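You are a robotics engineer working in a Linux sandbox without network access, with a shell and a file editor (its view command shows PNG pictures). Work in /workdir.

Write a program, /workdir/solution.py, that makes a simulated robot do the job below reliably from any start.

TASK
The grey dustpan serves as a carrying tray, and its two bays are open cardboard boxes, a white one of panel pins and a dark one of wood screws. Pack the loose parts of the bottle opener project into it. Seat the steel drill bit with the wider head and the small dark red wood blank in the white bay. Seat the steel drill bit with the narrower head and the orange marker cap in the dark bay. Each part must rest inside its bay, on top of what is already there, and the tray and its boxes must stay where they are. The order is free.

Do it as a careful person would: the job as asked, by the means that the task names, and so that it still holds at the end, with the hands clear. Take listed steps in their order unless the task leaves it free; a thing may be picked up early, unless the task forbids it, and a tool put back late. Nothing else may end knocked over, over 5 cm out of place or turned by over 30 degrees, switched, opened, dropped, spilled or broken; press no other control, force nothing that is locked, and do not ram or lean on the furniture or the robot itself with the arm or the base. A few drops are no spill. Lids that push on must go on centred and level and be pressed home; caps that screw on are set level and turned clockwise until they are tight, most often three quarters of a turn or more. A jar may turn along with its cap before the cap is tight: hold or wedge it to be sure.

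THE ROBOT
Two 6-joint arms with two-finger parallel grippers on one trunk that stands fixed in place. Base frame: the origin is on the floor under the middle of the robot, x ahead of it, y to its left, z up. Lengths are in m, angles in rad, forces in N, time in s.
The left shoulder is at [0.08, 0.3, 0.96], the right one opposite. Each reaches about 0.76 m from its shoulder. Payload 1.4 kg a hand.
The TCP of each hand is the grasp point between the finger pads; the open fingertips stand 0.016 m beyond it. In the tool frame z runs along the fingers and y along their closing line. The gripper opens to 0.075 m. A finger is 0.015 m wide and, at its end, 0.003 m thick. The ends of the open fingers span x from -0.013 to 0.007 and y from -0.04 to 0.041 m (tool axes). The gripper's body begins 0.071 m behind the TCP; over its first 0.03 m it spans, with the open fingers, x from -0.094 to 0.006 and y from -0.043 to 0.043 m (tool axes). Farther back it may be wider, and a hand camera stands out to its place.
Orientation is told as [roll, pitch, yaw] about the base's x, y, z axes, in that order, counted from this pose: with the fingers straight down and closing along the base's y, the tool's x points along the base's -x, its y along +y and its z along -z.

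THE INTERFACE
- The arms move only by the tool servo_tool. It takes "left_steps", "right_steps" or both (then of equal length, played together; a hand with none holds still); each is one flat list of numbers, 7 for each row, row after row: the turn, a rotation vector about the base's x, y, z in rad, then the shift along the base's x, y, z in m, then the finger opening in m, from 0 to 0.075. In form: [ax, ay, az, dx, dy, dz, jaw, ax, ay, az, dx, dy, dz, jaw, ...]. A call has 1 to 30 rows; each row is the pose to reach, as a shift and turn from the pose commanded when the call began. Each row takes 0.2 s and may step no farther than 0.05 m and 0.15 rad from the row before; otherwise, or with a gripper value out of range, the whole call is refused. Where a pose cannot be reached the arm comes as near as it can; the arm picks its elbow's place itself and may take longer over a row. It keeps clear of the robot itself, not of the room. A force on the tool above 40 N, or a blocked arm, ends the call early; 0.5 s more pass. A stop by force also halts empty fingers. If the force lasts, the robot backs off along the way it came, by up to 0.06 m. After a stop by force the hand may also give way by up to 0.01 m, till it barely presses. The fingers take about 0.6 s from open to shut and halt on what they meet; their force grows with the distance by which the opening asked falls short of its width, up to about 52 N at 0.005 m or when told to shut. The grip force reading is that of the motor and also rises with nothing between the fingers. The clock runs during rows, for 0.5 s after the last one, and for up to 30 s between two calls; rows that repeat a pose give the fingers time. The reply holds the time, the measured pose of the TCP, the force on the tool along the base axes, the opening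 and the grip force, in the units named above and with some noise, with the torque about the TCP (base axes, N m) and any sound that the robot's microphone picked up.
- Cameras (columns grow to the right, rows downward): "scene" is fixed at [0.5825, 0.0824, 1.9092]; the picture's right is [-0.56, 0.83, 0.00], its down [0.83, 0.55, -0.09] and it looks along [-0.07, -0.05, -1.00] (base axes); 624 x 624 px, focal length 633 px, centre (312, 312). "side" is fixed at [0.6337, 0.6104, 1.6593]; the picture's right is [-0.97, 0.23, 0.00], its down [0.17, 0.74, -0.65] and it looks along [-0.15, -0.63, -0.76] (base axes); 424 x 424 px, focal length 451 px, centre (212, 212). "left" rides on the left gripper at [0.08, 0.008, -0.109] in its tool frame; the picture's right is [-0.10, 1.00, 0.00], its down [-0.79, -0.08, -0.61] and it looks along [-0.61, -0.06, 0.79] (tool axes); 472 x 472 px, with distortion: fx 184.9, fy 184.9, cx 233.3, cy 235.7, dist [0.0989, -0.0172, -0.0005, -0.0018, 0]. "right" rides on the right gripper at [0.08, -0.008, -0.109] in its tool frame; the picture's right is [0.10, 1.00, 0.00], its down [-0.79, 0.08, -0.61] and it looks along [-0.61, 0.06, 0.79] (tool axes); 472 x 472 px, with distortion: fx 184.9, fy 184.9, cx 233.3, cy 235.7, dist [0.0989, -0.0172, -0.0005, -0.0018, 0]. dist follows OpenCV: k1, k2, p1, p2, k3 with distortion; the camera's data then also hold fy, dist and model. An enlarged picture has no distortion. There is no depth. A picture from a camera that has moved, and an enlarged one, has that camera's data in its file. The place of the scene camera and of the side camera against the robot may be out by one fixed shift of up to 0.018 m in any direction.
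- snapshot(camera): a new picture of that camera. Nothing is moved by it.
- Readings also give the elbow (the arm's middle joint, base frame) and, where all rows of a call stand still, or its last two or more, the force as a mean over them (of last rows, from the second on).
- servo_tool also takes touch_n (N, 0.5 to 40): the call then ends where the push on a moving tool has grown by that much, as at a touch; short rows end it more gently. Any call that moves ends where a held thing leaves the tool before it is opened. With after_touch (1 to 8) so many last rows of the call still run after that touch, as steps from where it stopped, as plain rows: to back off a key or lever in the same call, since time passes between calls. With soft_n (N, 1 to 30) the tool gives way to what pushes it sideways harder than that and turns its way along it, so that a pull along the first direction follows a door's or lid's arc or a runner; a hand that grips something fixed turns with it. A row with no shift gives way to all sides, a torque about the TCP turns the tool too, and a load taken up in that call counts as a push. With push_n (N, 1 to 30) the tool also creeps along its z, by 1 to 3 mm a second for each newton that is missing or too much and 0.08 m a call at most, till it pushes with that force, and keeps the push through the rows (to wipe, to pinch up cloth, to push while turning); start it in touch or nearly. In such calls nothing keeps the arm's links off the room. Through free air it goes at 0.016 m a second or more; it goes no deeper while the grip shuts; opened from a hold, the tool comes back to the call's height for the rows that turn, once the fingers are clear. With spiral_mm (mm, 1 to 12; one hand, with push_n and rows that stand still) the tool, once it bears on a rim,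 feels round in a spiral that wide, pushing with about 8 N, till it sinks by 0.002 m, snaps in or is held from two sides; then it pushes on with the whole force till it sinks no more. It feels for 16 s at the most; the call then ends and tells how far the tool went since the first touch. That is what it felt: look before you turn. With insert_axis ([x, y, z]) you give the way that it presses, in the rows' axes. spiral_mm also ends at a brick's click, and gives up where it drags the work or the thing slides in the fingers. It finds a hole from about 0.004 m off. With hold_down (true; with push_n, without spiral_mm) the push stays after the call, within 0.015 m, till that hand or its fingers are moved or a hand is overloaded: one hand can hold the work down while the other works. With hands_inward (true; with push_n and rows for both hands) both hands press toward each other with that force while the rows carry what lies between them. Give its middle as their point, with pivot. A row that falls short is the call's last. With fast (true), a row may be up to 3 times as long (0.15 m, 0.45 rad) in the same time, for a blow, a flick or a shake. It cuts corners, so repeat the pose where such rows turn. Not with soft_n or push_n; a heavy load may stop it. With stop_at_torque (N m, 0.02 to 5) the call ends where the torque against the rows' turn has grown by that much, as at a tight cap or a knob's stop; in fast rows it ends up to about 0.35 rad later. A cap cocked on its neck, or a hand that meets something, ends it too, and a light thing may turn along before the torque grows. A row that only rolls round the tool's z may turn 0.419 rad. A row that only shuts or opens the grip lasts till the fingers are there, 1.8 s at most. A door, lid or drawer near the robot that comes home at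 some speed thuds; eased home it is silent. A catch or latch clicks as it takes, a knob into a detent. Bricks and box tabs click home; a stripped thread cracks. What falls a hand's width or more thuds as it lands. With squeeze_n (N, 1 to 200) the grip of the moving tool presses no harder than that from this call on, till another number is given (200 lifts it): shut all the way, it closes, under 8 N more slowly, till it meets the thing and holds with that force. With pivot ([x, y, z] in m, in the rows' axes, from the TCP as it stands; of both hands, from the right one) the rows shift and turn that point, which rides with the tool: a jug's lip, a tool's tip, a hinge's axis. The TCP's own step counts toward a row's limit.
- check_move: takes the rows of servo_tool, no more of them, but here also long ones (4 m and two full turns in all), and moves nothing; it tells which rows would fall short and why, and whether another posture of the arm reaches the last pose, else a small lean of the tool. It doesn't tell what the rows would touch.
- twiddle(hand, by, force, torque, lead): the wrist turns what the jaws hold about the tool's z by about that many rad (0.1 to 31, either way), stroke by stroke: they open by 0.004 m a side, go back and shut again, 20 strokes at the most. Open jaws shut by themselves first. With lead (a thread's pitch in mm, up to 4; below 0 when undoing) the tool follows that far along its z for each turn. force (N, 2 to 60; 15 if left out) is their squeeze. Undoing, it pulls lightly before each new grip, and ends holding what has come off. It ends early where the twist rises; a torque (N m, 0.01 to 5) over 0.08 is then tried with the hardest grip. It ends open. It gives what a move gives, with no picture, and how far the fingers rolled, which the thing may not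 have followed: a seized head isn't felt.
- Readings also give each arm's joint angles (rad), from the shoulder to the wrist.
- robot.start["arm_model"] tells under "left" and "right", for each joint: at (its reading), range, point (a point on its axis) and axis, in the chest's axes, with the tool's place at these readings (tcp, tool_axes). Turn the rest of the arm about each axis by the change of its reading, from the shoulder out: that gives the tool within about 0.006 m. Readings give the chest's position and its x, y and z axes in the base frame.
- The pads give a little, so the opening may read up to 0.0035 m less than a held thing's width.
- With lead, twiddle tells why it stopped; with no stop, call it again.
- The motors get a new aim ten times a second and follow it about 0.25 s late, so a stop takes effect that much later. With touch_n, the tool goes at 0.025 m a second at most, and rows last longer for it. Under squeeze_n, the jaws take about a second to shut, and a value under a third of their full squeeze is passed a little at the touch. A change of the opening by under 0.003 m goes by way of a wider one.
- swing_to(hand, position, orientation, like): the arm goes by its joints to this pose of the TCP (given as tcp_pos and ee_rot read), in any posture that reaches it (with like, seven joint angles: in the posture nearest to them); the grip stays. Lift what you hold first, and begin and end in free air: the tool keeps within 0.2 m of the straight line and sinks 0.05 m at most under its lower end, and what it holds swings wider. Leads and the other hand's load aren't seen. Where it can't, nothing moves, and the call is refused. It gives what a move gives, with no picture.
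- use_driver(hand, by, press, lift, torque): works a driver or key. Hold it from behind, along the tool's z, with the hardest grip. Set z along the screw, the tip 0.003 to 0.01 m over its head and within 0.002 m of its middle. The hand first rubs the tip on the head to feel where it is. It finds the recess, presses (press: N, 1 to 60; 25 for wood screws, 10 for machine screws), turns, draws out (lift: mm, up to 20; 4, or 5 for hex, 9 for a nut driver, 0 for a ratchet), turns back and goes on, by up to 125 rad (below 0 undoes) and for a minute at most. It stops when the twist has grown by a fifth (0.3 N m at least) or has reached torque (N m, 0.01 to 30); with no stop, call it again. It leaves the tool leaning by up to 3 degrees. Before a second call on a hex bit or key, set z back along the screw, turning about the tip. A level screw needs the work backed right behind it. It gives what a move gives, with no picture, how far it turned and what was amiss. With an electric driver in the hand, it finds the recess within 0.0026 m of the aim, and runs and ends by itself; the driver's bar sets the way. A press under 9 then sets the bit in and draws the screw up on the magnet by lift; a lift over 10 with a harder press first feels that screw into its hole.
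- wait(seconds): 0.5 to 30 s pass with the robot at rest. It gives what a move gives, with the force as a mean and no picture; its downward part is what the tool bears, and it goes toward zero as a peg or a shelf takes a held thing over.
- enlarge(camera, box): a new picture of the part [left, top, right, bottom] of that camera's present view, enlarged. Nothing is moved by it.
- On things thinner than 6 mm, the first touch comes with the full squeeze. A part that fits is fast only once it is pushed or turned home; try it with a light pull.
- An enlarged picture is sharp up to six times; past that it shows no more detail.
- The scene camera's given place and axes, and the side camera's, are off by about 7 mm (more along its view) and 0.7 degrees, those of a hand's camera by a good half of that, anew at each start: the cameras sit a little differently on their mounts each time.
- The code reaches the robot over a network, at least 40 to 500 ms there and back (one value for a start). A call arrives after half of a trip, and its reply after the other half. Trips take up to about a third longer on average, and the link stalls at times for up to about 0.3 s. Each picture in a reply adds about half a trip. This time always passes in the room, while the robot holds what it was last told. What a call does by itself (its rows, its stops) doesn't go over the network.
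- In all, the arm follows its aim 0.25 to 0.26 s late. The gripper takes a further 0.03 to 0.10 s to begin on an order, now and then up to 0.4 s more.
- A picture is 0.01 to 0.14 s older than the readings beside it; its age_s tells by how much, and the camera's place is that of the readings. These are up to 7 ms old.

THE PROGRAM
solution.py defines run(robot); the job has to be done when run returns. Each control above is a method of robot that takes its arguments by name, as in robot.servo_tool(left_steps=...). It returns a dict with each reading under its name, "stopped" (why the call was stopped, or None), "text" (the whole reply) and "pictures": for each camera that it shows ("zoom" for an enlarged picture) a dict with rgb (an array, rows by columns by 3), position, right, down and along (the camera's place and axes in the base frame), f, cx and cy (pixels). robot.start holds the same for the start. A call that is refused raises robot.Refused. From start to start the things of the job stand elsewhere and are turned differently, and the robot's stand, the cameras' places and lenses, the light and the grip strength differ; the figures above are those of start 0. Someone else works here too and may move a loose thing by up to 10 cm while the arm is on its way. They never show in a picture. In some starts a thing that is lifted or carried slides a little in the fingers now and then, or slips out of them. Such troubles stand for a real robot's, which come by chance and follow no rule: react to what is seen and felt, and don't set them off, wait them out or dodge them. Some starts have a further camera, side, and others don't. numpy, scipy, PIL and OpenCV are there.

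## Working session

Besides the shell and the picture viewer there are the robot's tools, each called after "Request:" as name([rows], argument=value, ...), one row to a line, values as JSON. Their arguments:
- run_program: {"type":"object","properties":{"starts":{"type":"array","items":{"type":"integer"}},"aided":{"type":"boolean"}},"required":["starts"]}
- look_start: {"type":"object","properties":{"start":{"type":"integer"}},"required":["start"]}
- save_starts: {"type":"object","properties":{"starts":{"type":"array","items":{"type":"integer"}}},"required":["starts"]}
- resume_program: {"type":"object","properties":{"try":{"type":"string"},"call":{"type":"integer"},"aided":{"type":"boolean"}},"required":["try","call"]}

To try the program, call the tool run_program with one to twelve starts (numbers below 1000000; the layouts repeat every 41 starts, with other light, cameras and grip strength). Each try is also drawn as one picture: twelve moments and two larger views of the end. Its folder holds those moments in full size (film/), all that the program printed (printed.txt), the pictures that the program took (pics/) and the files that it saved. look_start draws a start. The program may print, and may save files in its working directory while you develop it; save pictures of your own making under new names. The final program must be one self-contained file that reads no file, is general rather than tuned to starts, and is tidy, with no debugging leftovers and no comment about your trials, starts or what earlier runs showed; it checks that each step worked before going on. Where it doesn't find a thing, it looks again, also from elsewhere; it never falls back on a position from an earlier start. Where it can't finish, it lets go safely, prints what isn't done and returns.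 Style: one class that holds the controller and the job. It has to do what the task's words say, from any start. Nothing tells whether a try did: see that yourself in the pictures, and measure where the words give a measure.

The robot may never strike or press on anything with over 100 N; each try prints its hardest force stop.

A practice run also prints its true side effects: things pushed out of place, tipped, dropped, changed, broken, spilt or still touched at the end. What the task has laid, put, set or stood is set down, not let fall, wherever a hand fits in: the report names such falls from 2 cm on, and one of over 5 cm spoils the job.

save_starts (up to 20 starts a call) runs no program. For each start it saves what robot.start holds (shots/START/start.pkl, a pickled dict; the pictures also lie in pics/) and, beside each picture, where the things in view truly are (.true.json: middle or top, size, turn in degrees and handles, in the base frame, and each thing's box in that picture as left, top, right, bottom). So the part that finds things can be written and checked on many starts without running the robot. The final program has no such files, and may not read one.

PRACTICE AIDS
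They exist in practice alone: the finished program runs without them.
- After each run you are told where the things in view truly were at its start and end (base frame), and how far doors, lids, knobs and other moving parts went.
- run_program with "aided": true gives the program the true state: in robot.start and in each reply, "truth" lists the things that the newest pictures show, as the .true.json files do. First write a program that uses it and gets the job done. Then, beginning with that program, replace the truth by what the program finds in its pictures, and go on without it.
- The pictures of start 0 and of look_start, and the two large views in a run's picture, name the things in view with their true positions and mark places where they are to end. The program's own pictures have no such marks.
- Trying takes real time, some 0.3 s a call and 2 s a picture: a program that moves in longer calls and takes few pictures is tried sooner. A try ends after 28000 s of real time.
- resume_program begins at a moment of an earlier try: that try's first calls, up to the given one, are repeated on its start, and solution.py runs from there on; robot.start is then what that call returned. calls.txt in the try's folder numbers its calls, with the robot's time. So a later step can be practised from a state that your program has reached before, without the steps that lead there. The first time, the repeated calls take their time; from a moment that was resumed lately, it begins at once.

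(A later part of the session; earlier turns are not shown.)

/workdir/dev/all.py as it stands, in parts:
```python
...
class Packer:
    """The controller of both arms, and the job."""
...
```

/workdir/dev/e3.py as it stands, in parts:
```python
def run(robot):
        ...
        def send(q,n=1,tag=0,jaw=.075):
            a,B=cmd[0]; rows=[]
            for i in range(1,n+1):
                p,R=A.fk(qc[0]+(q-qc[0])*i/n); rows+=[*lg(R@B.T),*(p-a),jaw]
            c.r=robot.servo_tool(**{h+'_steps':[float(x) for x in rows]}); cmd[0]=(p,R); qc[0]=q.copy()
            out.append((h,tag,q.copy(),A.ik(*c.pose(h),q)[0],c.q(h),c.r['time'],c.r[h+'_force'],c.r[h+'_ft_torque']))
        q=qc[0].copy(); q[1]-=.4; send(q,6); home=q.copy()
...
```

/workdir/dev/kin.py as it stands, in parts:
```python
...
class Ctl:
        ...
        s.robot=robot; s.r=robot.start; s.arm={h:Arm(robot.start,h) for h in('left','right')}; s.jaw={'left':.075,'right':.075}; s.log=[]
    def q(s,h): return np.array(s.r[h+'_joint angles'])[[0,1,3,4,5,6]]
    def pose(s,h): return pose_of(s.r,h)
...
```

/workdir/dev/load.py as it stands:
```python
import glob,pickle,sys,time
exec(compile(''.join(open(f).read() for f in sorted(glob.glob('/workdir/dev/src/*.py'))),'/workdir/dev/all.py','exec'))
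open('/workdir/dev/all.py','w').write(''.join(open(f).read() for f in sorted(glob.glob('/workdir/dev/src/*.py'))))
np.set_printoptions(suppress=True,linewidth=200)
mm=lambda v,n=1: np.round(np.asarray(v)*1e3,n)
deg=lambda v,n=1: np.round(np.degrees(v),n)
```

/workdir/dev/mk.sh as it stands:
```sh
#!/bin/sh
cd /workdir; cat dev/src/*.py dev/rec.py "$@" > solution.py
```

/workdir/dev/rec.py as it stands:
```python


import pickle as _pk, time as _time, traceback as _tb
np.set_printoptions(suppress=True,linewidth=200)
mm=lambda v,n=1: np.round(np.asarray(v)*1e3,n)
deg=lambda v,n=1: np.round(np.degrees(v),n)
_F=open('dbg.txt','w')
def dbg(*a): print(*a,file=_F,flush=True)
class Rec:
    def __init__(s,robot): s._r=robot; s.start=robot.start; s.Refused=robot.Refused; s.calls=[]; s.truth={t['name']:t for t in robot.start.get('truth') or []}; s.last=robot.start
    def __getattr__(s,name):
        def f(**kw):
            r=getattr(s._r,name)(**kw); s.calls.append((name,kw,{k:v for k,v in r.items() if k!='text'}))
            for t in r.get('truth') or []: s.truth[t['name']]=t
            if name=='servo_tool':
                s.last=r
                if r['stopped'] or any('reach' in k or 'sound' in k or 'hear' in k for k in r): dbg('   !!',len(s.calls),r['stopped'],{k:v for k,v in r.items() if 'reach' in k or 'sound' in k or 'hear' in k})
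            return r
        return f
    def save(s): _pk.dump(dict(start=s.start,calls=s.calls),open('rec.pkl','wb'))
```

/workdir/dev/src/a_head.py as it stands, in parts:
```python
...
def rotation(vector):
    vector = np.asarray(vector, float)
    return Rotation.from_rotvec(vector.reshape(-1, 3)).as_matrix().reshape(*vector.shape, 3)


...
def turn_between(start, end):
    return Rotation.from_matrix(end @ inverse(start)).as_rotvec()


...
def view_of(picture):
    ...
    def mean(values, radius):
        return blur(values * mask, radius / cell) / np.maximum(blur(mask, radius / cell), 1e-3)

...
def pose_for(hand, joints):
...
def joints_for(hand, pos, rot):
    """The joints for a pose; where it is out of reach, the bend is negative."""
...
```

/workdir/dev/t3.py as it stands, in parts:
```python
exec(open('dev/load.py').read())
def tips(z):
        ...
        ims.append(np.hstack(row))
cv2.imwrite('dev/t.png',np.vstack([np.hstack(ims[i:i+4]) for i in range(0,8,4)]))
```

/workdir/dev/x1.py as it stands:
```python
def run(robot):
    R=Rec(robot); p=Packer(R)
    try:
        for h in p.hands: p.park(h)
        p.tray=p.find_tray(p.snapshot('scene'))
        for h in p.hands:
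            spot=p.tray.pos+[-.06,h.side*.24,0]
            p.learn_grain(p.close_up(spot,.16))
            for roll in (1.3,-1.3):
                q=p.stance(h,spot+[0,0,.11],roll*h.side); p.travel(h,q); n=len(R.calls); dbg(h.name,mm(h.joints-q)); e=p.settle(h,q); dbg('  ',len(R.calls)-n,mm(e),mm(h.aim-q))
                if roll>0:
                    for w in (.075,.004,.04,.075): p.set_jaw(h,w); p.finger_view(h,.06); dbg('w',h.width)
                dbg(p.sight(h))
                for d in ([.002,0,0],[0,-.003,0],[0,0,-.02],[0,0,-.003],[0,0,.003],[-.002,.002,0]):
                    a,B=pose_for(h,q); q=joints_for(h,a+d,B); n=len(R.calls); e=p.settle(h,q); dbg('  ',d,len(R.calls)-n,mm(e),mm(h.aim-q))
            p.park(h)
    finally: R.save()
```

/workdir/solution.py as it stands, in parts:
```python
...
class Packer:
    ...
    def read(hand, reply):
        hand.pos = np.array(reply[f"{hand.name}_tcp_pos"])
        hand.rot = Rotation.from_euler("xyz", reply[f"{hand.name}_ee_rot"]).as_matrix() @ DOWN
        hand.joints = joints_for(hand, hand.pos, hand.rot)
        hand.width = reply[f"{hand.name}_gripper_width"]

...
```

Request:
run_program(starts=[2,4,1], aided=true)

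```text
start 2: the program crashed; ended at 0 s after 0 calls; force stops 0; side effects: none; picture: runs/007_start2/film.png
truly, at the start (base frame, m): 35 mm Forstner bit middle [0.538, 0.208, 0.912], turned -90.0 degrees; box of panel pins middle [0.57, 0.05, 0.93], turned -90.0 degrees; red hardwood blank middle [0.507, 0.314, 0.91], turned 59.0 degrees; 20 mm Forstner bit middle [0.583, -0.181, 0.908], turned -90.0 degrees; box of wood screws middle [0.57, -0.063, 0.93], turned -90.0 degrees; orange marker cap middle [0.471, -0.206, 0.906], turned 0.0 degrees; black marker cap middle [0.532, -0.374, 0.907], turned -167.0 degrees; black marker middle [0.546, -0.432, 0.906], turned -167.0 degrees; wax tin middle [0.582, 0.45, 0.916], turned -90.0 degrees; wax tin lid middle [0.582, 0.45, 0.931], turned -90.0 degrees; top tool unit drawer middle [0.659, -0.31, 0.779], slid to 0.0 (shut 0.0, open 0.475); dustpan middle [0.532, -0.001, 0.932], turned 0.0 degrees; right finish cupboard door middle [0.461, 0.171, 0.511], turned to 0.0 degrees (shut 0.0, open 108.0); second tool unit drawer middle [0.659, -0.31, 0.635], slid to 0.0 (shut 0.0, open 0.475)
truly, at the end (base frame, m): 35 mm Forstner bit middle [0.538, 0.208, 0.912], turned -90.0 degrees; box of panel pins middle [0.57, 0.05, 0.93], turned -90.0 degrees; red hardwood blank middle [0.507, 0.314, 0.91], turned 59.0 degrees; 20 mm Forstner bit middle [0.583, -0.181, 0.908], turned -90.0 degrees; box of wood screws middle [0.57, -0.063, 0.93], turned -90.0 degrees; orange marker cap middle [0.471, -0.206, 0.906], turned 0.0 degrees; black marker cap middle [0.532, -0.374, 0.907], turned -167.0 degrees; black marker middle [0.546, -0.432, 0.906], turned -167.0 degrees; wax tin middle [0.582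, 0.45, 0.916], turned -90.0 degrees; wax tin lid middle [0.582, 0.45, 0.931], turned -90.0 degrees; top tool unit drawer middle [0.659, -0.31, 0.779], slid to 0.0 (shut 0.0, open 0.475); dustpan middle [0.532, -0.001, 0.932], turned 0.0 degrees; right finish cupboard door middle [0.461, 0.171, 0.511], turned to 0.0 degrees (shut 0.0, open 108.0); second tool unit drawer middle [0.659, -0.31, 0.635], slid to 0.0 (shut 0.0, open 0.475)
truly, parts that move: top tool unit drawer slides from 0 (shut) to 475 (open) mm: 0 at the start, 0 to 0 on the way, 0 at the end; right finish cupboard door turns from 0 (shut) to 108 (open) degrees: 0 at the start, 0 to 0 on the way, 0 at the end; second tool unit drawer slides from 0 (shut) to 475 (open) mm: 0 at the start, 0 to 0 on the way, 0 at the end
Traceback (most recent call last):
  File "solution.py", line 857, in run
    for h in p.hands: p.park(h)
                      ~~~~~~^^^
  File "solution.py", line 444, in park
    return self.travel(hand, self.stance(hand, hand.base + [0.22, hand.side * 0.08, 0.05], 0.0))
           ~~~~~~~~~~~^^^^^^^^^^^^^^^^^^^^^^^^^^^^^^^^^^^^^^^^^^^^^^^^^^^^^^^^^^^^^^^^^^^^^^^^^^
  File "solution.py", line 425, in travel
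    shift, twist = self.offset(hand, goal)
                   ~~~~~~~~~~~^^^^^^^^^^^^
  File "solution.py", line 481, in offset
    tool = self.estimate(hand, joints)
  File "solution.py", line 464, in estimate
    here = self.error_terms(hand, joints, at_eye)
  File "solution.py", line 453, in error_terms
    lever = pos - self.tray.pos
                  ^^^^^^^^^^^^^
AttributeError: 'NoneType' object has no attribute 'pos'

start 4: the program crashed; ended at 0 s after 0 calls; force stops 0; side effects: none; picture: runs/007_start4/film.png
truly, at the start (base frame, m): 35 mm Forstner bit middle [0.588, 0.158, 0.912], turned -90.0 degrees; box of panel pins middle [0.62, 0.0, 0.93], turned -90.0 degrees; red hardwood blank middle [0.583, 0.267, 0.91], turned 76.0 degrees; 20 mm Forstner bit middle [0.633, -0.231, 0.908], turned -90.0 degrees; box of wood screws middle [0.62, -0.113, 0.93], turned -90.0 degrees; orange marker cap middle [0.521, -0.256, 0.906], turned 0.0 degrees; black marker cap middle [0.582, -0.424, 0.907], turned -167.0 degrees; wax tin middle [0.632, 0.4, 0.916], turned -90.0 degrees; wax tin lid middle [0.632, 0.4, 0.931], turned -90.0 degrees; black marker middle [0.596, -0.482, 0.906], turned -167.0 degrees; dustpan middle [0.582, -0.051, 0.932], turned 0.0 degrees; top tool unit drawer middle [0.709, -0.36, 0.779], slid to 0.0 (shut 0.0, open 0.475); cotton rag middle [0.645, 0.608, 0.901], its own corners [[0.532, 0.697, 0.901], [0.554, 0.501, 0.901], [0.751, 0.522, 0.901], [0.729, 0.718, 0.901]], 100% lying open; second tool unit drawer middle [0.709, -0.36, 0.635], slid to 0.0 (shut 0.0, open 0.475); left finish cupboard door middle [0.511, 0.459, 0.511], turned to 0.0 degrees (shut 0.0, open 108.0); right finish cupboard door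 middle [0.511, 0.121, 0.511], turned to 0.0 degrees (shut 0.0, open 108.0)
truly, at the end (base frame, m): 35 mm Forstner bit middle [0.588, 0.158, 0.912], turned -90.0 degrees; box of panel pins middle [0.62, 0.0, 0.93], turned -90.0 degrees; red hardwood blank middle [0.583, 0.267, 0.91], turned 76.0 degrees; 20 mm Forstner bit middle [0.633, -0.231, 0.908], turned -90.0 degrees; box of wood screws middle [0.62, -0.113, 0.93], turned -90.0 degrees; orange marker cap middle [0.521, -0.256, 0.906], turned 0.0 degrees; black marker cap middle [0.582, -0.424, 0.907], turned -167.0 degrees; wax tin middle [0.632, 0.4, 0.916], turned -90.0 degrees; wax tin lid middle [0.632, 0.4, 0.931], turned -90.0 degrees; black marker middle [0.596, -0.482, 0.906], turned -167.0 degrees; dustpan middle [0.582, -0.051, 0.932], turned 0.0 degrees; top tool unit drawer middle [0.709, -0.36, 0.779], slid to 0.0 (shut 0.0, open 0.475); cotton rag middle [0.645, 0.608, 0.901], its own corners [[0.532, 0.697, 0.901], [0.554, 0.501, 0.901], [0.751, 0.522, 0.901], [0.729, 0.718, 0.901]], 100% lying open; second tool unit drawer middle [0.709, -0.36, 0.635], slid to 0.0 (shut 0.0, open 0.475); left finish cupboard door middle [0.511, 0.459, 0.511], turned to 0.0 degrees (shut 0.0, open 108.0); right finish cupboard door middle [0.511, 0.121, 0.511], turned to 0.0 degrees (shut 0.0, open 108.0)
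truly, parts that move: top tool unit drawer slides from 0 (shut) to 475 (open) mm: 0 at the start, 0 to 0 on the way, 0 at the end; second tool unit drawer slides from 0 (shut) to 475 (open) mm: 0 at the start, 0 to 0 on the way, 0 at the end; left finish cupboard door turns from 0 (shut) to 108 (open) degrees: 0 at the start, 0 to 0 on the way, 0 at the end; right finish cupboard door turns from 0 (shut) to 108 (open) degrees: 0 at the start, 0 to 0 on the way, 0 at the end
Traceback (most recent call last):
  File "solution.py", line 857, in run
    for h in p.hands: p.park(h)
                      ~~~~~~^^^
  File "solution.py", line 444, in park
    return self.travel(hand, self.stance(hand, hand.base + [0.22, hand.side * 0.08, 0.05], 0.0))
           ~~~~~~~~~~~^^^^^^^^^^^^^^^^^^^^^^^^^^^^^^^^^^^^^^^^^^^^^^^^^^^^^^^^^^^^^^^^^^^^^^^^^^
  File "solution.py", line 425, in travel
    shift, twist = self.offset(hand, goal)
                   ~~~~~~~~~~~^^^^^^^^^^^^
  File "solution.py", line 481, in offset
    tool = self.estimate(hand, joints)
  File "solution.py", line 464, in estimate
    here = self.error_terms(hand, joints, at_eye)
  File "solution.py", line 453, in error_terms
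    lever = pos - self.tray.pos
                  ^^^^^^^^^^^^^
AttributeError: 'NoneType' object has no attribute 'pos'

start 1: the program crashed; ended at 0 s after 0 calls; force stops 0; side effects: none; picture: runs/007_start1/film.png
truly, at the start (base frame, m): 35 mm Forstner bit middle [0.588, 0.108, 0.912], turned -90.0 degrees; box of panel pins middle [0.62, -0.05, 0.93], turned -90.0 degrees; red hardwood blank middle [0.597, 0.193, 0.91], turned 71.0 degrees; 20 mm Forstner bit middle [0.633, -0.281, 0.908], turned -90.0 degrees; box of wood screws middle [0.62, -0.163, 0.93], turned -90.0 degrees; orange marker cap middle [0.521, -0.306, 0.906], turned 0.0 degrees; wax tin middle [0.632, 0.35, 0.916], turned -90.0 degrees; wax tin lid middle [0.632, 0.35, 0.931], turned -90.0 degrees; black marker cap middle [0.582, -0.474, 0.907], turned -167.0 degrees; dustpan middle [0.582, -0.101, 0.932], turned 0.0 degrees; black marker middle [0.596, -0.532, 0.906], turned -167.0 degrees; top tool unit drawer middle [0.709, -0.41, 0.779], slid to 0.0 (shut 0.0, open 0.475); cotton rag middle [0.645, 0.558, 0.901], its own corners [[0.532, 0.647, 0.901], [0.554, 0.451, 0.901], [0.751, 0.472, 0.901], [0.729, 0.668, 0.901]], 100% lying open; left finish cupboard door middle [0.511, 0.409, 0.511], turned to 0.0 degrees (shut 0.0, open 108.0); second tool unit drawer middle [0.709, -0.41, 0.635], slid to 0.0 (shut 0.0, open 0.475); battery charger middle [0.842, -0.32, 0.92], turned -90.0 degrees
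truly, at the end (base frame, m): 35 mm Forstner bit middle [0.588, 0.108, 0.912], turned -90.0 degrees; box of panel pins middle [0.62, -0.05, 0.93], turned -90.0 degrees; red hardwood blank middle [0.597, 0.193, 0.91], turned 71.0 degrees; 20 mm Forstner bit middle [0.633, -0.281, 0.908], turned -90.0 degrees; box of wood screws middle [0.62, -0.163, 0.93], turned -90.0 degrees; orange marker cap middle [0.521, -0.306, 0.906], turned 0.0 degrees; wax tin middle [0.632, 0.35, 0.916], turned -90.0 degrees; wax tin lid middle [0.632, 0.35, 0.931], turned -90.0 degrees; black marker cap middle [0.582, -0.474, 0.907], turned -167.0 degrees; dustpan middle [0.582, -0.101, 0.932], turned 0.0 degrees; black marker middle [0.596, -0.532, 0.906], turned -167.0 degrees; top tool unit drawer middle [0.709, -0.41, 0.779], slid to 0.0 (shut 0.0, open 0.475); cotton rag middle [0.645, 0.558, 0.901], its own corners [[0.532, 0.647, 0.901], [0.554, 0.451, 0.901], [0.751, 0.472, 0.901], [0.729, 0.668, 0.901]], 100% lying open; left finish cupboard door middle [0.511, 0.409, 0.511], turned to 0.0 degrees (shut 0.0, open 108.0); second tool unit drawer middle [0.709, -0.41, 0.635], slid to 0.0 (shut 0.0, open 0.475); battery charger middle [0.842, -0.32, 0.92], turned -90.0 degrees
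truly, parts that move: top tool unit drawer slides from 0 (shut) to 475 (open) mm: 0 at the start, 0 to 0 on the way, 0 at the end; left finish cupboard door turns from 0 (shut) to 108 (open) degrees: 0 at the start, 0 to 0 on the way, 0 at the end; second tool unit drawer slides from 0 (shut) to 475 (open) mm: 0 at the start, 0 to 0 on the way, 0 at the end
Traceback (most recent call last):
  File "solution.py", line 857, in run
    for h in p.hands: p.park(h)
                      ~~~~~~^^^
  File "solution.py", line 444, in park
    return self.travel(hand, self.stance(hand, hand.base + [0.22, hand.side * 0.08, 0.05], 0.0))
           ~~~~~~~~~~~^^^^^^^^^^^^^^^^^^^^^^^^^^^^^^^^^^^^^^^^^^^^^^^^^^^^^^^^^^^^^^^^^^^^^^^^^^
  File "solution.py", line 425, in travel
    shift, twist = self.offset(hand, goal)
                   ~~~~~~~~~~~^^^^^^^^^^^^
  File "solution.py", line 481, in offset
    tool = self.estimate(hand, joints)
  File "solution.py", line 464, in estimate
    here = self.error_terms(hand, joints, at_eye)
  File "solution.py", line 453, in error_terms
    lever = pos - self.tray.pos
                  ^^^^^^^^^^^^^
AttributeError: 'NoneType' object has no attribute 'pos'
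```

```bash
cd /workdir && sed -i 's/lever = pos - self.tray.pos/lever = pos - [*(MAP_ORIGIN + MAP_SIZE \/ 2), BENCH]/' dev/src/c_sight.py && cat > dev/fake.py <<'E'
# crude offline stand-in for the robot, to catch plain coding errors
import pickle,sys,os,numpy as np,cv2
from scipy.spatial.transform import Rotation as Ro
os.makedirs('/tmp/fake',exist_ok=True); D=pickle.load(open(f'/workdir/runs/006_start{sys.argv[1] if len(sys.argv)>1 else 1}/log.pkl','rb')); os.chdir('/tmp/fake')
G={}; exec(compile(open('/workdir/solution.py').read(),'/workdir/solution.py','exec'),G)
L=D['log']; S=L[0]['pic']; K=3; sv=G['view_of'](S); n=S['rgb'].shape[0]
def rays(p,n):
    u,v=np.meshgrid(np.arange(n)+.5,np.arange(n)+.5); return np.array(p['along'])+((u-p['cx'])/p['f'])[...,None]*p['right']+((v-p['cy'])/p['f'])[...,None]*p['down']
BIG=dict(S,f=S['f']*K,cx=S['cx']*K,cy=S['cy']*K); P=(sv.pos+rays(BIG,n*K)).astype('f'); im=cv2.resize(sv.rgb,None,fx=K,fy=K)
for e in L[1:6]:
    v=G['view_of'](e['pic']); uv=G['project'](v,P); m=(uv.min(-1)>1)&(uv.max(-1)<n-2); im[m]=G['sample'](v.rgb,uv[m])
BIG['rgb']=im; BV=G['view_of'](BIG); del P
class Fake:
    class Refused(Exception): pass
    def __init__(s):
        s.start=D['start']; s.r={k:v for k,v in s.start.items() if k!='pictures'}; s.m={}
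        for h in('left','right'): p,R=s.pose(h); v=G['view_of'](s.start['pictures'][h]); s.m[h]=((v.pos-p)@R,R.T@v.rot)
    def pose(s,h): return np.array(s.r[h+'_tcp_pos']),Ro.from_euler('xyz',s.r[h+'_ee_rot']).as_matrix()@G['DOWN']
    def servo_tool(s,**kw):
        for h in('left','right'):
            if h+'_steps' in kw:
                a=np.reshape(kw[h+'_steps'],(-1,7)); d=np.diff(np.vstack([np.zeros(7),a]),axis=0); Q=Ro.from_rotvec(np.vstack([np.zeros(3),a[:,:3]]))
                assert len(a)<=30 and np.linalg.norm(d[:,3:6],axis=1).max()<.05 and (Q[1:]*Q[:-1].inv()).magnitude().max()<.15
                p,R=s.pose(h); s.r[h+'_tcp_pos']=list(p+a[-1,3:6]); s.r[h+'_ee_rot']=list(Ro.from_matrix(Q[-1].as_matrix()@R@G['DOWN']).as_euler('xyz')); s.r[h+'_gripper_width']=a[-1,6] or G.get('FAKE_W',[.01])[0]
        return dict(s.r)
    def pic(s,c,box=None):
        p=dict(s.start['pictures'][c]); n=p['rgb'].shape[0]; p.pop('dist',None); p.pop('fy',None)
        if c in s.m: a,R=s.pose(c); p['position']=a+R@s.m[c][0]; p['right'],p['down'],p['along']=(R@s.m[c][1]).T
        if box: k=n/(box[2]-box[0]); p.update(f=p['f']*k,cx=(p['cx']-box[0])*k,cy=(p['cy']-box[1])*k)
        e=np.array(p['position']); p['rgb']=G['sample'](BV.rgb,G['project'](BV,e+G['to_level'](e,rays(p,n)))).astype('u1'); return p
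    def snapshot(s,camera): return dict(pictures={camera:s.pic(camera)},stopped=None)
    def enlarge(s,camera,box): return dict(pictures={'zoom':s.pic(camera,box)},stopped=None)
G['run'](Fake()); print(open('dbg.txt').read()[-int(os.environ.get('N',600)):] if os.path.exists('dbg.txt') else '')
E
dev/mk.sh dev/x1.py; time python3 dev/fake.py
```

```text
] [ 0. -0.  0. -0. -0.  0.]
   [0, 0, 0.003] 1 [ 0.  0. -0.] [ 0. -0.  0. -0. -0.  0.]
   [-0.002, 0.002, 0] 2 [ 0. -0.  0.] [ 0.  0. -0.  0. -0.  0.]
right [ 0.  0. -0.  0. -0.  0.]
   0 [ 0.  0. -0.] [0. 0. 0. 0. 0. 0.]
True
   [0.002, 0, 0] 1 [ 0.  -0.1 -0. ] [ 0.1 -0.   0.  -0.  -0.1 -0.1]
   [0, -0.003, 0] 2 [0.2 0.  0.5] [-0.   0.8  0.   0.9  0.   0. ]
   [0, 0, -0.02] 2 [-0. -0.  0.] [-0. -0.  0. -0.  0.  0.]
   [0, 0, -0.003] 2 [ 0. -0.  0.] [-0. -0.  0. -0.  0.  0.]
   [0, 0, 0.003] 1 [ 0. -0.  0.] [-0. -0.  0. -0.  0.  0.]
   [-0.002, 0.002, 0] 2 [0. 0. 0.] [-0. -0.  0. -0.  0.  0.]

real	0m11.066s
user	0m10.007s
sys	0m1.223s
```

Request:
run_program(starts=[2,4], aided=true)

```text
start 2: the program ran to its end; ended at 135 s after 131 calls; force stops 0; side effects: none; picture: runs/008_start2/film.png
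truly, at the start (base frame, m): 35 mm Forstner bit middle [0.538, 0.208, 0.912], turned -90.0 degrees; box of panel pins middle [0.57, 0.05, 0.93], turned -90.0 degrees; red hardwood blank middle [0.507, 0.314, 0.91], turned 59.0 degrees; 20 mm Forstner bit middle [0.583, -0.181, 0.908], turned -90.0 degrees; box of wood screws middle [0.57, -0.063, 0.93], turned -90.0 degrees; orange marker cap middle [0.471, -0.206, 0.906], turned 0.0 degrees; black marker cap middle [0.532, -0.374, 0.907], turned -167.0 degrees; black marker middle [0.546, -0.432, 0.906], turned -167.0 degrees; wax tin middle [0.582, 0.45, 0.916], turned -90.0 degrees; wax tin lid middle [0.582, 0.45, 0.931], turned -90.0 degrees; top tool unit drawer middle [0.659, -0.31, 0.779], slid to 0.0 (shut 0.0, open 0.475); dustpan middle [0.532, -0.001, 0.932], turned 0.0 degrees; right finish cupboard door middle [0.461, 0.171, 0.511], turned to 0.0 degrees (shut 0.0, open 108.0); second tool unit drawer middle [0.659, -0.31, 0.635], slid to 0.0 (shut 0.0, open 0.475)
truly, at the end (base frame, m): 35 mm Forstner bit middle [0.538, 0.208, 0.912], turned -90.0 degrees; box of panel pins middle [0.57, 0.05, 0.93], turned -90.0 degrees; red hardwood blank middle [0.507, 0.314, 0.91], turned 59.0 degrees; 20 mm Forstner bit middle [0.583, -0.181, 0.908], turned -90.0 degrees; box of wood screws middle [0.57, -0.063, 0.93], turned -90.0 degrees; orange marker cap middle [0.471, -0.206, 0.906], turned 0.0 degrees; black marker cap middle [0.532, -0.374, 0.907], turned -167.0 degrees; black marker middle [0.546, -0.432, 0.906], turned -167.0 degrees; wax tin lid middle [0.582, 0.45, 0.931], turned -90.0 degrees; wax tin middle [0.582, 0.45, 0.916], turned -90.0 degrees
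truly, parts that move: top tool unit drawer slides from 0 (shut) to 475 (open) mm: 0 at the start, 0 to 0 on the way, 0 at the end; right finish cupboard door turns from 0 (shut) to 108 (open) degrees: 0 at the start, 0 to 0 on the way, 0 at the end; second tool unit drawer slides from 0 (shut) to 475 (open) mm: 0 at the start, 0 to 0 on the way, 0 at the end

start 4: the program ran to its end; ended at 161 s after 127 calls; force stops 0; side effects: none; picture: runs/008_start4/film.png
truly, at the start (base frame, m): 35 mm Forstner bit middle [0.588, 0.158, 0.912], turned -90.0 degrees; box of panel pins middle [0.62, 0.0, 0.93], turned -90.0 degrees; red hardwood blank middle [0.583, 0.267, 0.91], turned 76.0 degrees; 20 mm Forstner bit middle [0.633, -0.231, 0.908], turned -90.0 degrees; box of wood screws middle [0.62, -0.113, 0.93], turned -90.0 degrees; orange marker cap middle [0.521, -0.256, 0.906], turned 0.0 degrees; black marker cap middle [0.582, -0.424, 0.907], turned -167.0 degrees; wax tin middle [0.632, 0.4, 0.916], turned -90.0 degrees; wax tin lid middle [0.632, 0.4, 0.931], turned -90.0 degrees; black marker middle [0.596, -0.482, 0.906], turned -167.0 degrees; dustpan middle [0.582, -0.051, 0.932], turned 0.0 degrees; top tool unit drawer middle [0.709, -0.36, 0.779], slid to 0.0 (shut 0.0, open 0.475); cotton rag middle [0.645, 0.608, 0.901], its own corners [[0.532, 0.697, 0.901], [0.554, 0.501, 0.901], [0.751, 0.522, 0.901], [0.729, 0.718, 0.901]], 100% lying open; second tool unit drawer middle [0.709, -0.36, 0.635], slid to 0.0 (shut 0.0, open 0.475); left finish cupboard door middle [0.511, 0.459, 0.511], turned to 0.0 degrees (shut 0.0, open 108.0); right finish cupboard door middle [0.511, 0.121, 0.511], turned to 0.0 degrees (shut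 0.0, open 108.0)
truly, at the end (base frame, m): 35 mm Forstner bit middle [0.588, 0.158, 0.912], turned -90.0 degrees; box of panel pins middle [0.62, 0.0, 0.93], turned -90.0 degrees; red hardwood blank middle [0.583, 0.267, 0.91], turned 76.0 degrees; 20 mm Forstner bit middle [0.633, -0.231, 0.908], turned -90.0 degrees; box of wood screws middle [0.62, -0.113, 0.93], turned -90.0 degrees; orange marker cap middle [0.521, -0.256, 0.906], turned 0.0 degrees; black marker cap middle [0.582, -0.424, 0.907], turned -167.0 degrees; black marker middle [0.596, -0.482, 0.906], turned -167.0 degrees; wax tin lid middle [0.632, 0.4, 0.931], turned -90.0 degrees; wax tin middle [0.632, 0.4, 0.916], turned -90.0 degrees; cotton rag middle [0.645, 0.608, 0.901], its own corners [[0.532, 0.697, 0.901], [0.554, 0.501, 0.901], [0.751, 0.522, 0.901], [0.729, 0.718, 0.901]], 100% lying open
truly, parts that move: top tool unit drawer slides from 0 (shut) to 475 (open) mm: 0 at the start, 0 to 0 on the way, 0 at the end; second tool unit drawer slides from 0 (shut) to 475 (open) mm: 0 at the start, 0 to 0 on the way, 0 at the end; left finish cupboard door turns from 0 (shut) to 108 (open) degrees: 0 at the start, 0 to 0 on the way, 0 at the end; right finish cupboard door turns from 0 (shut) to 108 (open) degrees: 0 at the start, 0 to 0 on the way, 0 at the end
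```

```bash
cd /workdir && head -42 runs/008_start4/dbg.txt; ls runs/008_start4
```

```text
left [  2.9  -6.3  -1.5   5.9   6.4 -11.2]
   6 [0.9 0.5 5.2] [ -2.3 -12.8  13.6  -6.2   2.6   2.1]
w 0.075
w 0.0038
w 0.0397
w 0.0749
True
   [0.002, 0, 0] 2 [ 0.5 -0.7 -0.2] [3.2 9.  0.1 0.2 1.6 2.1]
   [0, -0.003, 0] 5 [-0.3 -0.3 -0.1] [  3.8 -16.1   7.6  -8.9  -3.2  -1. ]
   [0, 0, -0.02] 1 [ 0.1 -0.6  0.4] [  3.8 -15.6   6.7  -8.1  -3.2  -3.7]
   [0, 0, -0.003] 2 [-0.7  0.3 -0.2] [ -0.7 -15.8  10.4 -12.5   2.9   6.7]
   [0, 0, 0.003] 3 [ 0.   0.3 -0.9] [ 2.9  9.8 -2.7  4.5 -5.2 -3.6]
   [-0.002, 0.002, 0] 6 [-1.6 -0.9 -1.3] [  3.4  23.6 -32.   13.    2.2  -4.7]
left [ 1.  -6.7  6.5 -5.1 -1.5  8.8]
   1 [ 0.2 -0.4 -0.2] [ 0.  10.9 -6.5  5.1  1.5 -8.8]
True
   [0.002, 0, 0] 1 [0.2 0.1 0.7] [-1.1 12.3 -6.2  4.5  3.5 -7.7]
   [0, -0.003, 0] 6 [-0.9  1.1  1. ] [-1.3  0.1 -9.1 -0.1 -5.3  0.3]
   [0, 0, -0.02] 2 [-0.5 -0.6  0.6] [  2.8 -13.   -1.9  -0.9  -7.    0.3]
   [0, 0, -0.003] 2 [0.1 0.3 0.1] [ 1.   3.6 -7.6  0.5  0.1  0.3]
   [0, 0, 0.003] 6 [0.8 0.  3.6] [  0.3 -10.6   2.2  -3.5  -2.8   0.4]
   [-0.002, 0.002, 0] 2 [ 0.5 -0.1  0.8] [  3.7 -14.8   5.2  -3.8  -6.4  -2. ]
right [-5.5 -9.3  2.1 13.6  0.6  3.3]
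   5 [ 0.7 -0.7 -0.1] [  4.8   6.7 -13.3   8.7   0.1  -2.4]
w 0.075
w 0.0038
w 0.0397
w 0.0749
True
   [0.002, 0, 0] 3 [-0.4  0.2  0.2] [ 0.9  0.6 -7.3  5.  -4.2  2.9]
   [0, -0.003, 0] 4 [-0.2 -0.2 -0.4] [  2.7 -11.8   2.3  -4.7  -5.3   6.8]
   [0, 0, -0.02] 3 [ 0.4 -0.2  0.3] [  2.8 -18.7   5.7  -8.9   0.3  -3.9]
   [0, 0, -0.003] 2 [-0.5 -0.3  0.2] [  2.8 -20.8  20.2 -20.3  -4.4  -3.9]
   [0, 0, 0.003] 6 [-0.2  0.  -0.7] [  2.8   6.2 -12.8   9.4  -2.5   3.4]
   [-0.002, 0.002, 0] 6 [ 0.6 -0.5  5.6] [  4.6  -4.9  18.  -17.3   1.3  -3.3]
right [-2.3 -3.9  6.2 -3.   0.4 -7.7]
   2 [-0.8 -0.4 -0.5] [  3.9 -12.3   5.2  -6.2   0.    7.7]
True
   [0.002, 0, 0] 6 [ 0.8 -0.3 -0.7] [  2.8  -5.8 -15.2  11.9  -0.3  -1.7]
   [0, -0.003, 0] 3 [-0.9 -0.1  0.1] [ -4.  -16.3  14.2 -13.9   5.1   8.6]
   [0, 0, -0.02] 3 [-0.6 -0.1 -0.7] [ -4.    5.8   3.2 -10.2   0.4  -0.5]
   [0, 0, -0.003] 3 [0.4 0.2 0.5] [ 1.6  6.6 -2.1 -3.4 -3.4 -1.6]
calls.txt
dbg.txt
film
film.png
pics
printed.txt
rec.pkl
solution.py
```

```bash
cd /workdir && cat > dev/t4.py <<'E'
exec(open('dev/load.py').read())
rows=[]
for s in (4,2):
  D=pickle.load(open(f'runs/008_start{s}/rec.pkl','rb')); p=Packer(Record(start=D['start']))
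  for h in p.hands:
    cp,cR=h.pos,h.rot; C=[];M=[];J=[]
    for n,kw,r in D['calls']:
        if h.name+'_steps' in kw:
            a=np.reshape(kw[h.name+'_steps'],(-1,7))[-1]; cp=cp+a[3:6]; cR=rotation(a[:3])@cR; p.read(h,r); C.append(joints_for(h,cp,cR)); M.append(h.joints); J.append(np.array(r[h.name+'_joint angles'])[[1,3,4]]-[0,.24,0])
    C=np.array(C);M=np.array(M);J=np.array(J)
    if s==4 and h.name=='left':
        for i in range(1,30): print(mm(C[i]-C[1],0)[1:4],mm(M[i]-C[1],0)[1:4],mm(J[i]-C[1][1:4],0))
    print('J-M',mm((J-M[:,1:4]).mean(0)),mm((J-M[:,1:4]).std(0)))
    ims=[]
    for j in range(6):
        im=np.full((220,240,3),255,np.uint8); f=lambda a,b:(int(120+a*3),int(110-b*3))
        for k in range(-40,50,10): cv2.line(im,f(k,-60),f(k,60),(225 if k else 120,)*3); cv2.line(im,f(-60,k),f(60,k),(225 if k else 120,)*3)
        for i in range(1,len(C)): cv2.circle(im,f(1e3*(C[i,j]-M[i-1,j]),1e3*(M[i,j]-M[i-1,j])),2,(0,0,255),-1)
        cv2.putText(im,f'{s}{h.name[0]} j{j}',(3,12),0,.4,0); cv2.rectangle(im,(0,0),(239,219),0); ims.append(im)
    rows.append(np.hstack(ims))
cv2.imwrite('dev/t.png',np.vstack(rows))
E
python3 dev/t4.py
```

```text
[0. 0. 0.] [-6. -2.  6.] [-3. -6. 10.]
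[ 6.  6. -6.] [-7.  4. -6.] [-5. -1. -2.]
[13.  2.  2.] [ 6. -2.  3.] [ 9. -8.  7.]
[-4.  6. -4.] [ 4.  6. -1.] [ 4.  6. -2.]
[-8.  0. -4.] [-0.  8. -5.] [ 2.  3. -2.]
[-8. -7.  2.] [  5. -21.   8.] [  2. -18.   8.]
[-13.  14.  -6.] [ -2.  22. -11.] [-2. 19. -9.]
[-13.  14.  -6.] [ -3.  24. -12.] [-0. 20. -9.]
[-13.  14.  -6.] [-5. 19. -7.] [-3. 17. -4.]
[-13.  14.  -6.] [-6.  6. -1.] [-3.  1.  2.]
[-13.  14.  -6.] [-3.  1.  2.] [-3.  1.  2.]
[ 18. -17.   8.] [ 10. -17.   8.] [ 12. -21.  12.]
[ 24. -26.  11.] [ 10. -18.   8.] [ 12. -23.  12.]
[ 31. -37.  16.] [ 19. -27.   8.] [ 23. -35.  14.]
[ 15. -40.  21.] [ 22. -45.  25.] [ 23. -49.  28.]
[  9. -24.   8.] [ 20. -26.  13.] [ 21. -30.  17.]
[  6. -29.   8.] [ 22. -37.  17.] [ 23. -39.  19.]
[  1. -22.   3.] [ 15. -26.  10.] [ 16. -28.  12.]
[ -37.  125. -106.] [ -22.  122. -100.] [-23. 122. -98.]
[ -40.  141. -119.] [ -24.  131. -106.] [ -24.  129. -105.]
[ -41.  148. -125.] [ -27.  142. -119.] [ -28.  143. -117.]
[ -21.  123. -102.] [ -26.  141. -115.] [ -28.  141. -115.]
[-15. 101. -85.] [-25. 104. -90.] [-24. 102. -87.]
[-11. 116. -93.] [-21. 115. -96.] [-21. 115. -94.]
[ -40.  142. -104.] [ -23.  130. -101.] [ -24.  130. -101.]
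[ -52.  153. -109.] [ -35.  147. -105.] [ -35.  144. -101.]
[ -52.  147. -112.] [ -47.  160. -118.] [ -44.  155. -114.]
[ -33.  128. -101.] [ -45.  148. -108.] [ -44.  146. -107.]
[ -22.  121. -100.] [ -46.  153. -113.] [ -44.  146. -107.]
J-M [ 0.6 -2.4  2. ] [1.5 2.5 1.7]
J-M [ 0.5 -2.4  2. ] [1.3 2.2 1.6]
J-M [-0.8  0.2  0.8] [1.  1.9 1.4]
J-M [-0.8  0.5  0.3] [1.3 2.1 1.7]
```

View /workdir/dev/t.png

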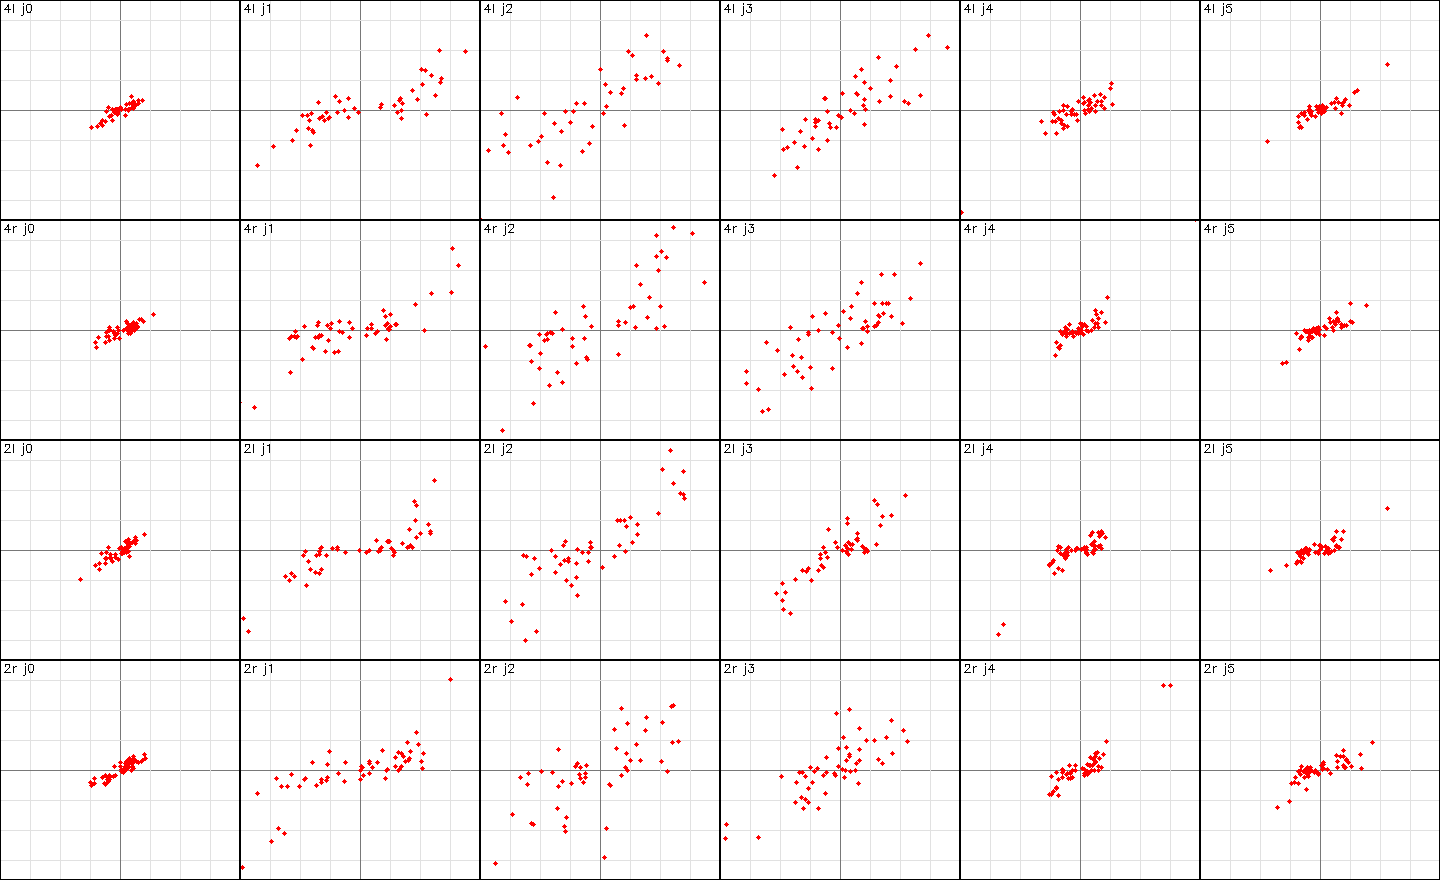

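```bash
cd /workdir && cat > dev/t5.py <<'E'
exec(open('dev/load.py').read())
for s,hi,lim in ((4,0,22),(2,1,17)):
    D=pickle.load(open(f'runs/008_start{s}/rec.pkl','rb')); p=Packer(Record(start=D['start'])); h=p.hands[hi]
    cp=h.pos; k=0
    for n,kw,r in D['calls']:
        if h.name+'_steps' in kw:
            A=np.reshape(kw[h.name+'_steps'],(-1,7)); cp=cp+A[-1,3:6]; p.read(h,r); k+=1
            print(r['time'],len(A),'cmd',mm(cp),'meas',mm(h.pos),A[-1,6],r[h.name+'_force'],r[h.name+'_joint angles'][1:5])
        elif kw.get('camera')==h.name:
            v=view_of(list(r['pictures'].values())[0]); R=v.rot@h.eye_rot.T; print(r.get('time'),'   pic',mm(v.pos-R@h.eye)); k+=1
        if k>lim: break
E
python3 dev/t5.py; sed -n 8,10p runs/008_start4/calls.txt | cut -c1-400
```

```text
3.0 11 cmd [ 280.   380.  1010.1] meas [ 282.3  379.6 1010.8] 0.075 [2.6, 0.7, 3.4] [-0.209, 0.0, 1.876, 1.206]
11.5 15 cmd [ 578.6  206.9 1010. ] meas [ 577.3  209.8 1012.7] 0.075 [-9.4, 1.5, -4.4] [0.737, 0.0, 0.752, 1.218]
12.5 1 cmd [ 579.3  204.1 1005.9] meas [ 579.3  207.  1012.8] 0.075 [7.4, 0.6, 5.5] [0.735, 0.0, 0.757, 1.206]
13.5 1 cmd [ 578.2  203.9 1003.1] meas [ 578.5  205.9 1007.3] 0.075 [4.9, 0.0, 3.1] [0.749, 0.0, 0.75, 1.215]
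14.5 1 cmd [ 578.2  205.1 1010.4] meas [ 578.2  206.6 1006.5] 0.075 [-8.5, 1.1, -4.0] [0.744, 0.0, 0.764, 1.206]
15.5 1 cmd [ 578.7  205.4 1014.4] meas [ 578.6  206.  1007.9] 0.075 [-1.5, 0.3, -2.0] [0.742, 0.0, 0.761, 1.206]
16.5 1 cmd [ 578.8  207.9 1016.4] meas [ 580.1  207.8 1014. ] 0.075 [-8.6, 1.1, -5.1] [0.742, 0.0, 0.74, 1.216]
17.5 1 cmd [ 577.3  206.3 1012.5] meas [ 577.7  206.4 1004.8] 0.075 [8.5, -1.4, 2.6] [0.738, 0.0, 0.777, 1.199]
18.9 3 cmd [ 577.3  206.3 1012.5] meas [ 577.6  206.4 1004.7] 0.075 [6.5, -0.9, 2.0] [0.74, 0.0, 0.778, 1.199]
None    pic [ 577.7  205.8 1004.4]
21.1 3 cmd [ 577.3  206.3 1012.5] meas [ 577.   206.6 1006.8] 0.004 [-1.3, 0.3, -2.3] [0.737, 0.0, 0.775, 1.204]
None    pic [ 577.2  206.  1007. ]
23.2 3 cmd [ 577.3  206.3 1012.5] meas [ 577.8  206.6 1011.2] 0.04 [-2.9, 0.5, -3.2] [0.737, 0.0, 0.759, 1.21]
None    pic [ 577.9  206.2 1011. ]
25.2 3 cmd [ 577.3  206.3 1012.5] meas [ 577.8  206.5 1011.2] 0.075 [-2.1, -0.5, -2.0] [0.737, 0.0, 0.759, 1.21]
None    pic [ 577.9  206.1 1011.1]
None    pic [ 577.9  206.1 1011.1]
28.3 1 cmd [ 580.2  207.5 1005.6] meas [ 579.6  206.1 1009.9] 0.075 [-14.0, 2.4, -6.1] [0.752, 0.0, 0.737, 1.22]
29.3 1 cmd [ 581.4  208.8 1005.4] meas [ 580.1  207.6 1010.2] 0.075 [-6.3, 0.0, -2.7] [0.752, 0.0, 0.735, 1.22]
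30.3 1 cmd [ 581.7  203.5 1005.2] meas [ 581.4  204.6 1008.7] 0.075 [-8.6, 2.0, -3.6] [0.763, 0.0, 0.723, 1.222]
31.5 2 cmd [ 580.2  202.9 1013.6] meas [ 579.9  202.7 1011.1] 0.075 [-1.8, 1.0, -1.1] [0.763, 0.0, 0.709, 1.236]
32.5 1 cmd [ 580.9  204.5 1012.9] meas [ 580.2  203.7 1007.4] 0.075 [7.0, 0.3, 3.0] [0.761, 0.0, 0.728, 1.225]
33.5 1 cmd [ 581.3  204.6 1016. ] meas [ 581.   203.1 1009.4] 0.075 [-3.2, 0.0, -2.2] [0.763, 0.0, 0.719, 1.227]
5.8 11 cmd [ 279.8 -379.9 1010. ] meas [ 279.4 -380.  1008.8] 0.075 [-1.7, 1.6, -1.9] [-0.215, 0.0, 1.888, 1.204]
73.3 12 cmd [ 521.3 -231.1 1010. ] meas [ 521.1 -233.5 1012.1] 0.075 [-6.2, -0.6, -3.0] [0.628, 0.0, 0.887, 1.361]
74.1 1 cmd [ 521.6 -228.8 1007.9] meas [ 521.5 -230.7 1012.7] 0.075 [0.4, 0.5, 1.3] [0.627, 0.0, 0.888, 1.358]
75.0 1 cmd [ 521.3 -228.9 1005.2] meas [ 521.4 -230.  1009.5] 0.075 [0.2, -0.7, 0.8] [0.634, 0.0, 0.887, 1.361]
75.8 1 cmd [ 519.9 -231.  1011. ] meas [ 520. -231. 1013.] 0.075 [-5.7, 0.5, -2.6] [0.635, 0.0, 0.871, 1.379]
76.8 1 cmd [ 521.1 -231.  1008.4] meas [ 521.4 -229.9 1009.4] 0.075 [8.2, -0.5, 3.8] [0.634, 0.0, 0.89, 1.358]
77.6 1 cmd [ 520.1 -232.8 1008.5] meas [ 520.  -231.9 1006.2] 0.075 [4.6, 0.0, 2.3] [0.634, 0.0, 0.901, 1.356]
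78.4 1 cmd [ 522.  -230.9 1005.9] meas [ 520.8 -231.4 1007.9] 0.075 [-4.7, -0.9, -2.7] [0.639, 0.0, 0.885, 1.367]
79.6 3 cmd [ 522.  -230.9 1005.9] meas [ 520.9 -231.3 1008. ] 0.075 [-5.2, -0.5, -1.8] [0.639, 0.0, 0.883, 1.367]
None    pic [ 522.2 -231.3 1008.3]
81.3 3 cmd [ 522.  -230.9 1005.9] meas [ 521.3 -231.4 1008.1] 0.004 [1.5, 0.3, 2.6] [0.637, 0.0, 0.885, 1.363]
None    pic [ 522.8 -231.4 1008.4]
82.8 3 cmd [ 522.  -230.9 1005.9] meas [ 521.3 -231.5 1008.1] 0.04 [1.4, 0.2, 0.9] [0.637, 0.0, 0.885, 1.363]
None    pic [ 522.8 -231.5 1008.4]
84.4 3 cmd [ 522.  -230.9 1005.9] meas [ 521.3 -231.5 1008. ] 0.075 [0.5, 0.5, 0.5] [0.639, 0.0, 0.885, 1.363]
None    pic [ 522.8 -231.6 1008.3]
None    pic [ 522.8 -231.6 1008.3]
87.0 1 cmd [ 524.3 -229.7 1005.1] meas [ 521.7 -230.5 1007.8] 0.075 [-9.0, -2.2, -4.3] [0.641, 0.0, 0.883, 1.363]
8 14.5 s servo_tool
9 15.5 s servo_tool
10 16.5 s servo_tool
```

```bash
cd /workdir && cat > dev/t4.py <<'E'
exec(open('dev/load.py').read())
rows=[]
for s in (4,2):
  D=pickle.load(open(f'runs/008_start{s}/rec.pkl','rb')); p=Packer(Record(start=D['start']))
  for h in p.hands:
    cp,cR=h.pos,h.rot; C=[];M=[];T=[]
    for n,kw,r in D['calls']:
        if h.name+'_steps' in kw:
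            a=np.reshape(kw[h.name+'_steps'],(-1,7))[-1]; cp=cp+a[3:6]; cR=rotation(a[:3])@cR; p.read(h,r); C.append(joints_for(h,cp,cR)); M.append(h.joints)
            P,R=pose_for(h,h.joints+1e-4*np.eye(6)); Jt=np.c_[P-h.pos,turn_between(h.rot,R)]/1e-4; T.append(Jt@np.r_[r[h.name+'_force'],r[h.name+'_ft_torque']])
    C=np.array(C);M=np.array(M);T=np.array(T)
    if s==4 and h.name=='left':
        for i in range(1,22): print(mm(C[i]-C[1],0)[1:4],mm(M[i]-C[1],0)[1:4],np.round(T[i],2))
    ims=[]
    for j in range(6):
        im=np.full((220,240,3),255,np.uint8); f=lambda a,b:(int(120+a*5),int(110-b*5))
        for k in range(-40,50,10): cv2.line(im,f(k,-60),f(k,60),(225 if k else 120,)*3); cv2.line(im,f(-60,k),f(60,k),(225 if k else 120,)*3)
        for i in range(1,len(C)): cv2.circle(im,f(1e3*(C[i,j]-M[i,j]),-T[i,j]*(10 if j<3 else 100)),2,(0,0,255),-1)
        cv2.putText(im,f'{s}{h.name[0]} j{j}',(3,12),0,.4,0); cv2.rectangle(im,(0,0),(239,219),0); ims.append(im)
    rows.append(np.hstack(ims))
cv2.imwrite('dev/t.png',np.vstack(rows[:3]))
E
python3 dev/t4.py
```

```text
[0. 0. 0.] [-6. -2.  6.] [-0.09  1.69  2.77  2.47  0.16 -0.49]
[ 6.  6. -6.] [-7.  4. -6.] [ 0.98 -2.3  -2.76 -2.01  0.18  0.3 ]
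[13.  2.  2.] [ 6. -2.  3.] [ 0.48 -1.26 -1.65 -1.28  0.08  0.23]
[-4.  6. -4.] [ 4.  6. -1.] [-0.23  1.51  2.46  2.14  0.03 -0.4 ]
[-8.  0. -4.] [-0.  8. -5.] [-0.02  0.91  0.85  0.48  0.05 -0.12]
[-8. -7.  2.] [  5. -21.   8.] [-0.17  2.03  2.8   2.28  0.17 -0.4 ]
[-13.  14.  -6.] [ -2.  22. -11.] [ 0.06 -0.89 -2.1  -2.1  -0.08  0.38]
[-13.  14.  -6.] [ -3.  24. -12.] [ 0.11 -0.73 -1.65 -1.64 -0.02  0.26]
[-13.  14.  -6.] [-5. 19. -7.] [ 0.02  1.04  0.89  0.43  0.11 -0.11]
[-13.  14.  -6.] [-6.  6. -1.] [-0.03  1.43  1.44  0.9   0.1  -0.19]
[-13.  14.  -6.] [-3.  1.  2.] [-0.49  0.89  0.93  0.61 -0.14 -0.1 ]
[ 18. -17.   8.] [ 10. -17.   8.] [-0.1   2.29  3.92  3.58  0.12 -0.67]
[ 24. -26.  11.] [ 10. -18.   8.] [-0.65  1.06  1.79  1.64 -0.15 -0.32]
[ 31. -37.  16.] [ 19. -27.   8.] [ 0.16  1.33  2.35  2.19  0.14 -0.46]
[ 15. -40.  21.] [ 22. -45.  25.] [ 0.27  0.45  0.61  0.5   0.08 -0.15]
[  9. -24.   8.] [ 20. -26.  13.] [ 0.76 -1.17 -1.95 -1.78  0.14  0.23]
[  6. -29.   8.] [ 22. -37.  17.] [-0.32  0.94  1.15  0.88 -0.01 -0.17]
[  1. -22.   3.] [ 15. -26.  10.] [ 0.34 -0.64 -1.71 -1.81  0.11  0.33]
[ -37.  125. -106.] [ -22.  122. -100.] [ 0.64 -1.47 -3.18 -2.88  0.09  0.54]
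[ -40.  141. -119.] [ -24.  131. -106.] [ 0.51 -0.96 -1.7  -1.4   0.1   0.25]
[ -41.  148. -125.] [ -27.  142. -119.] [ 0.8  -0.7  -1.74 -1.61  0.19  0.27]
```

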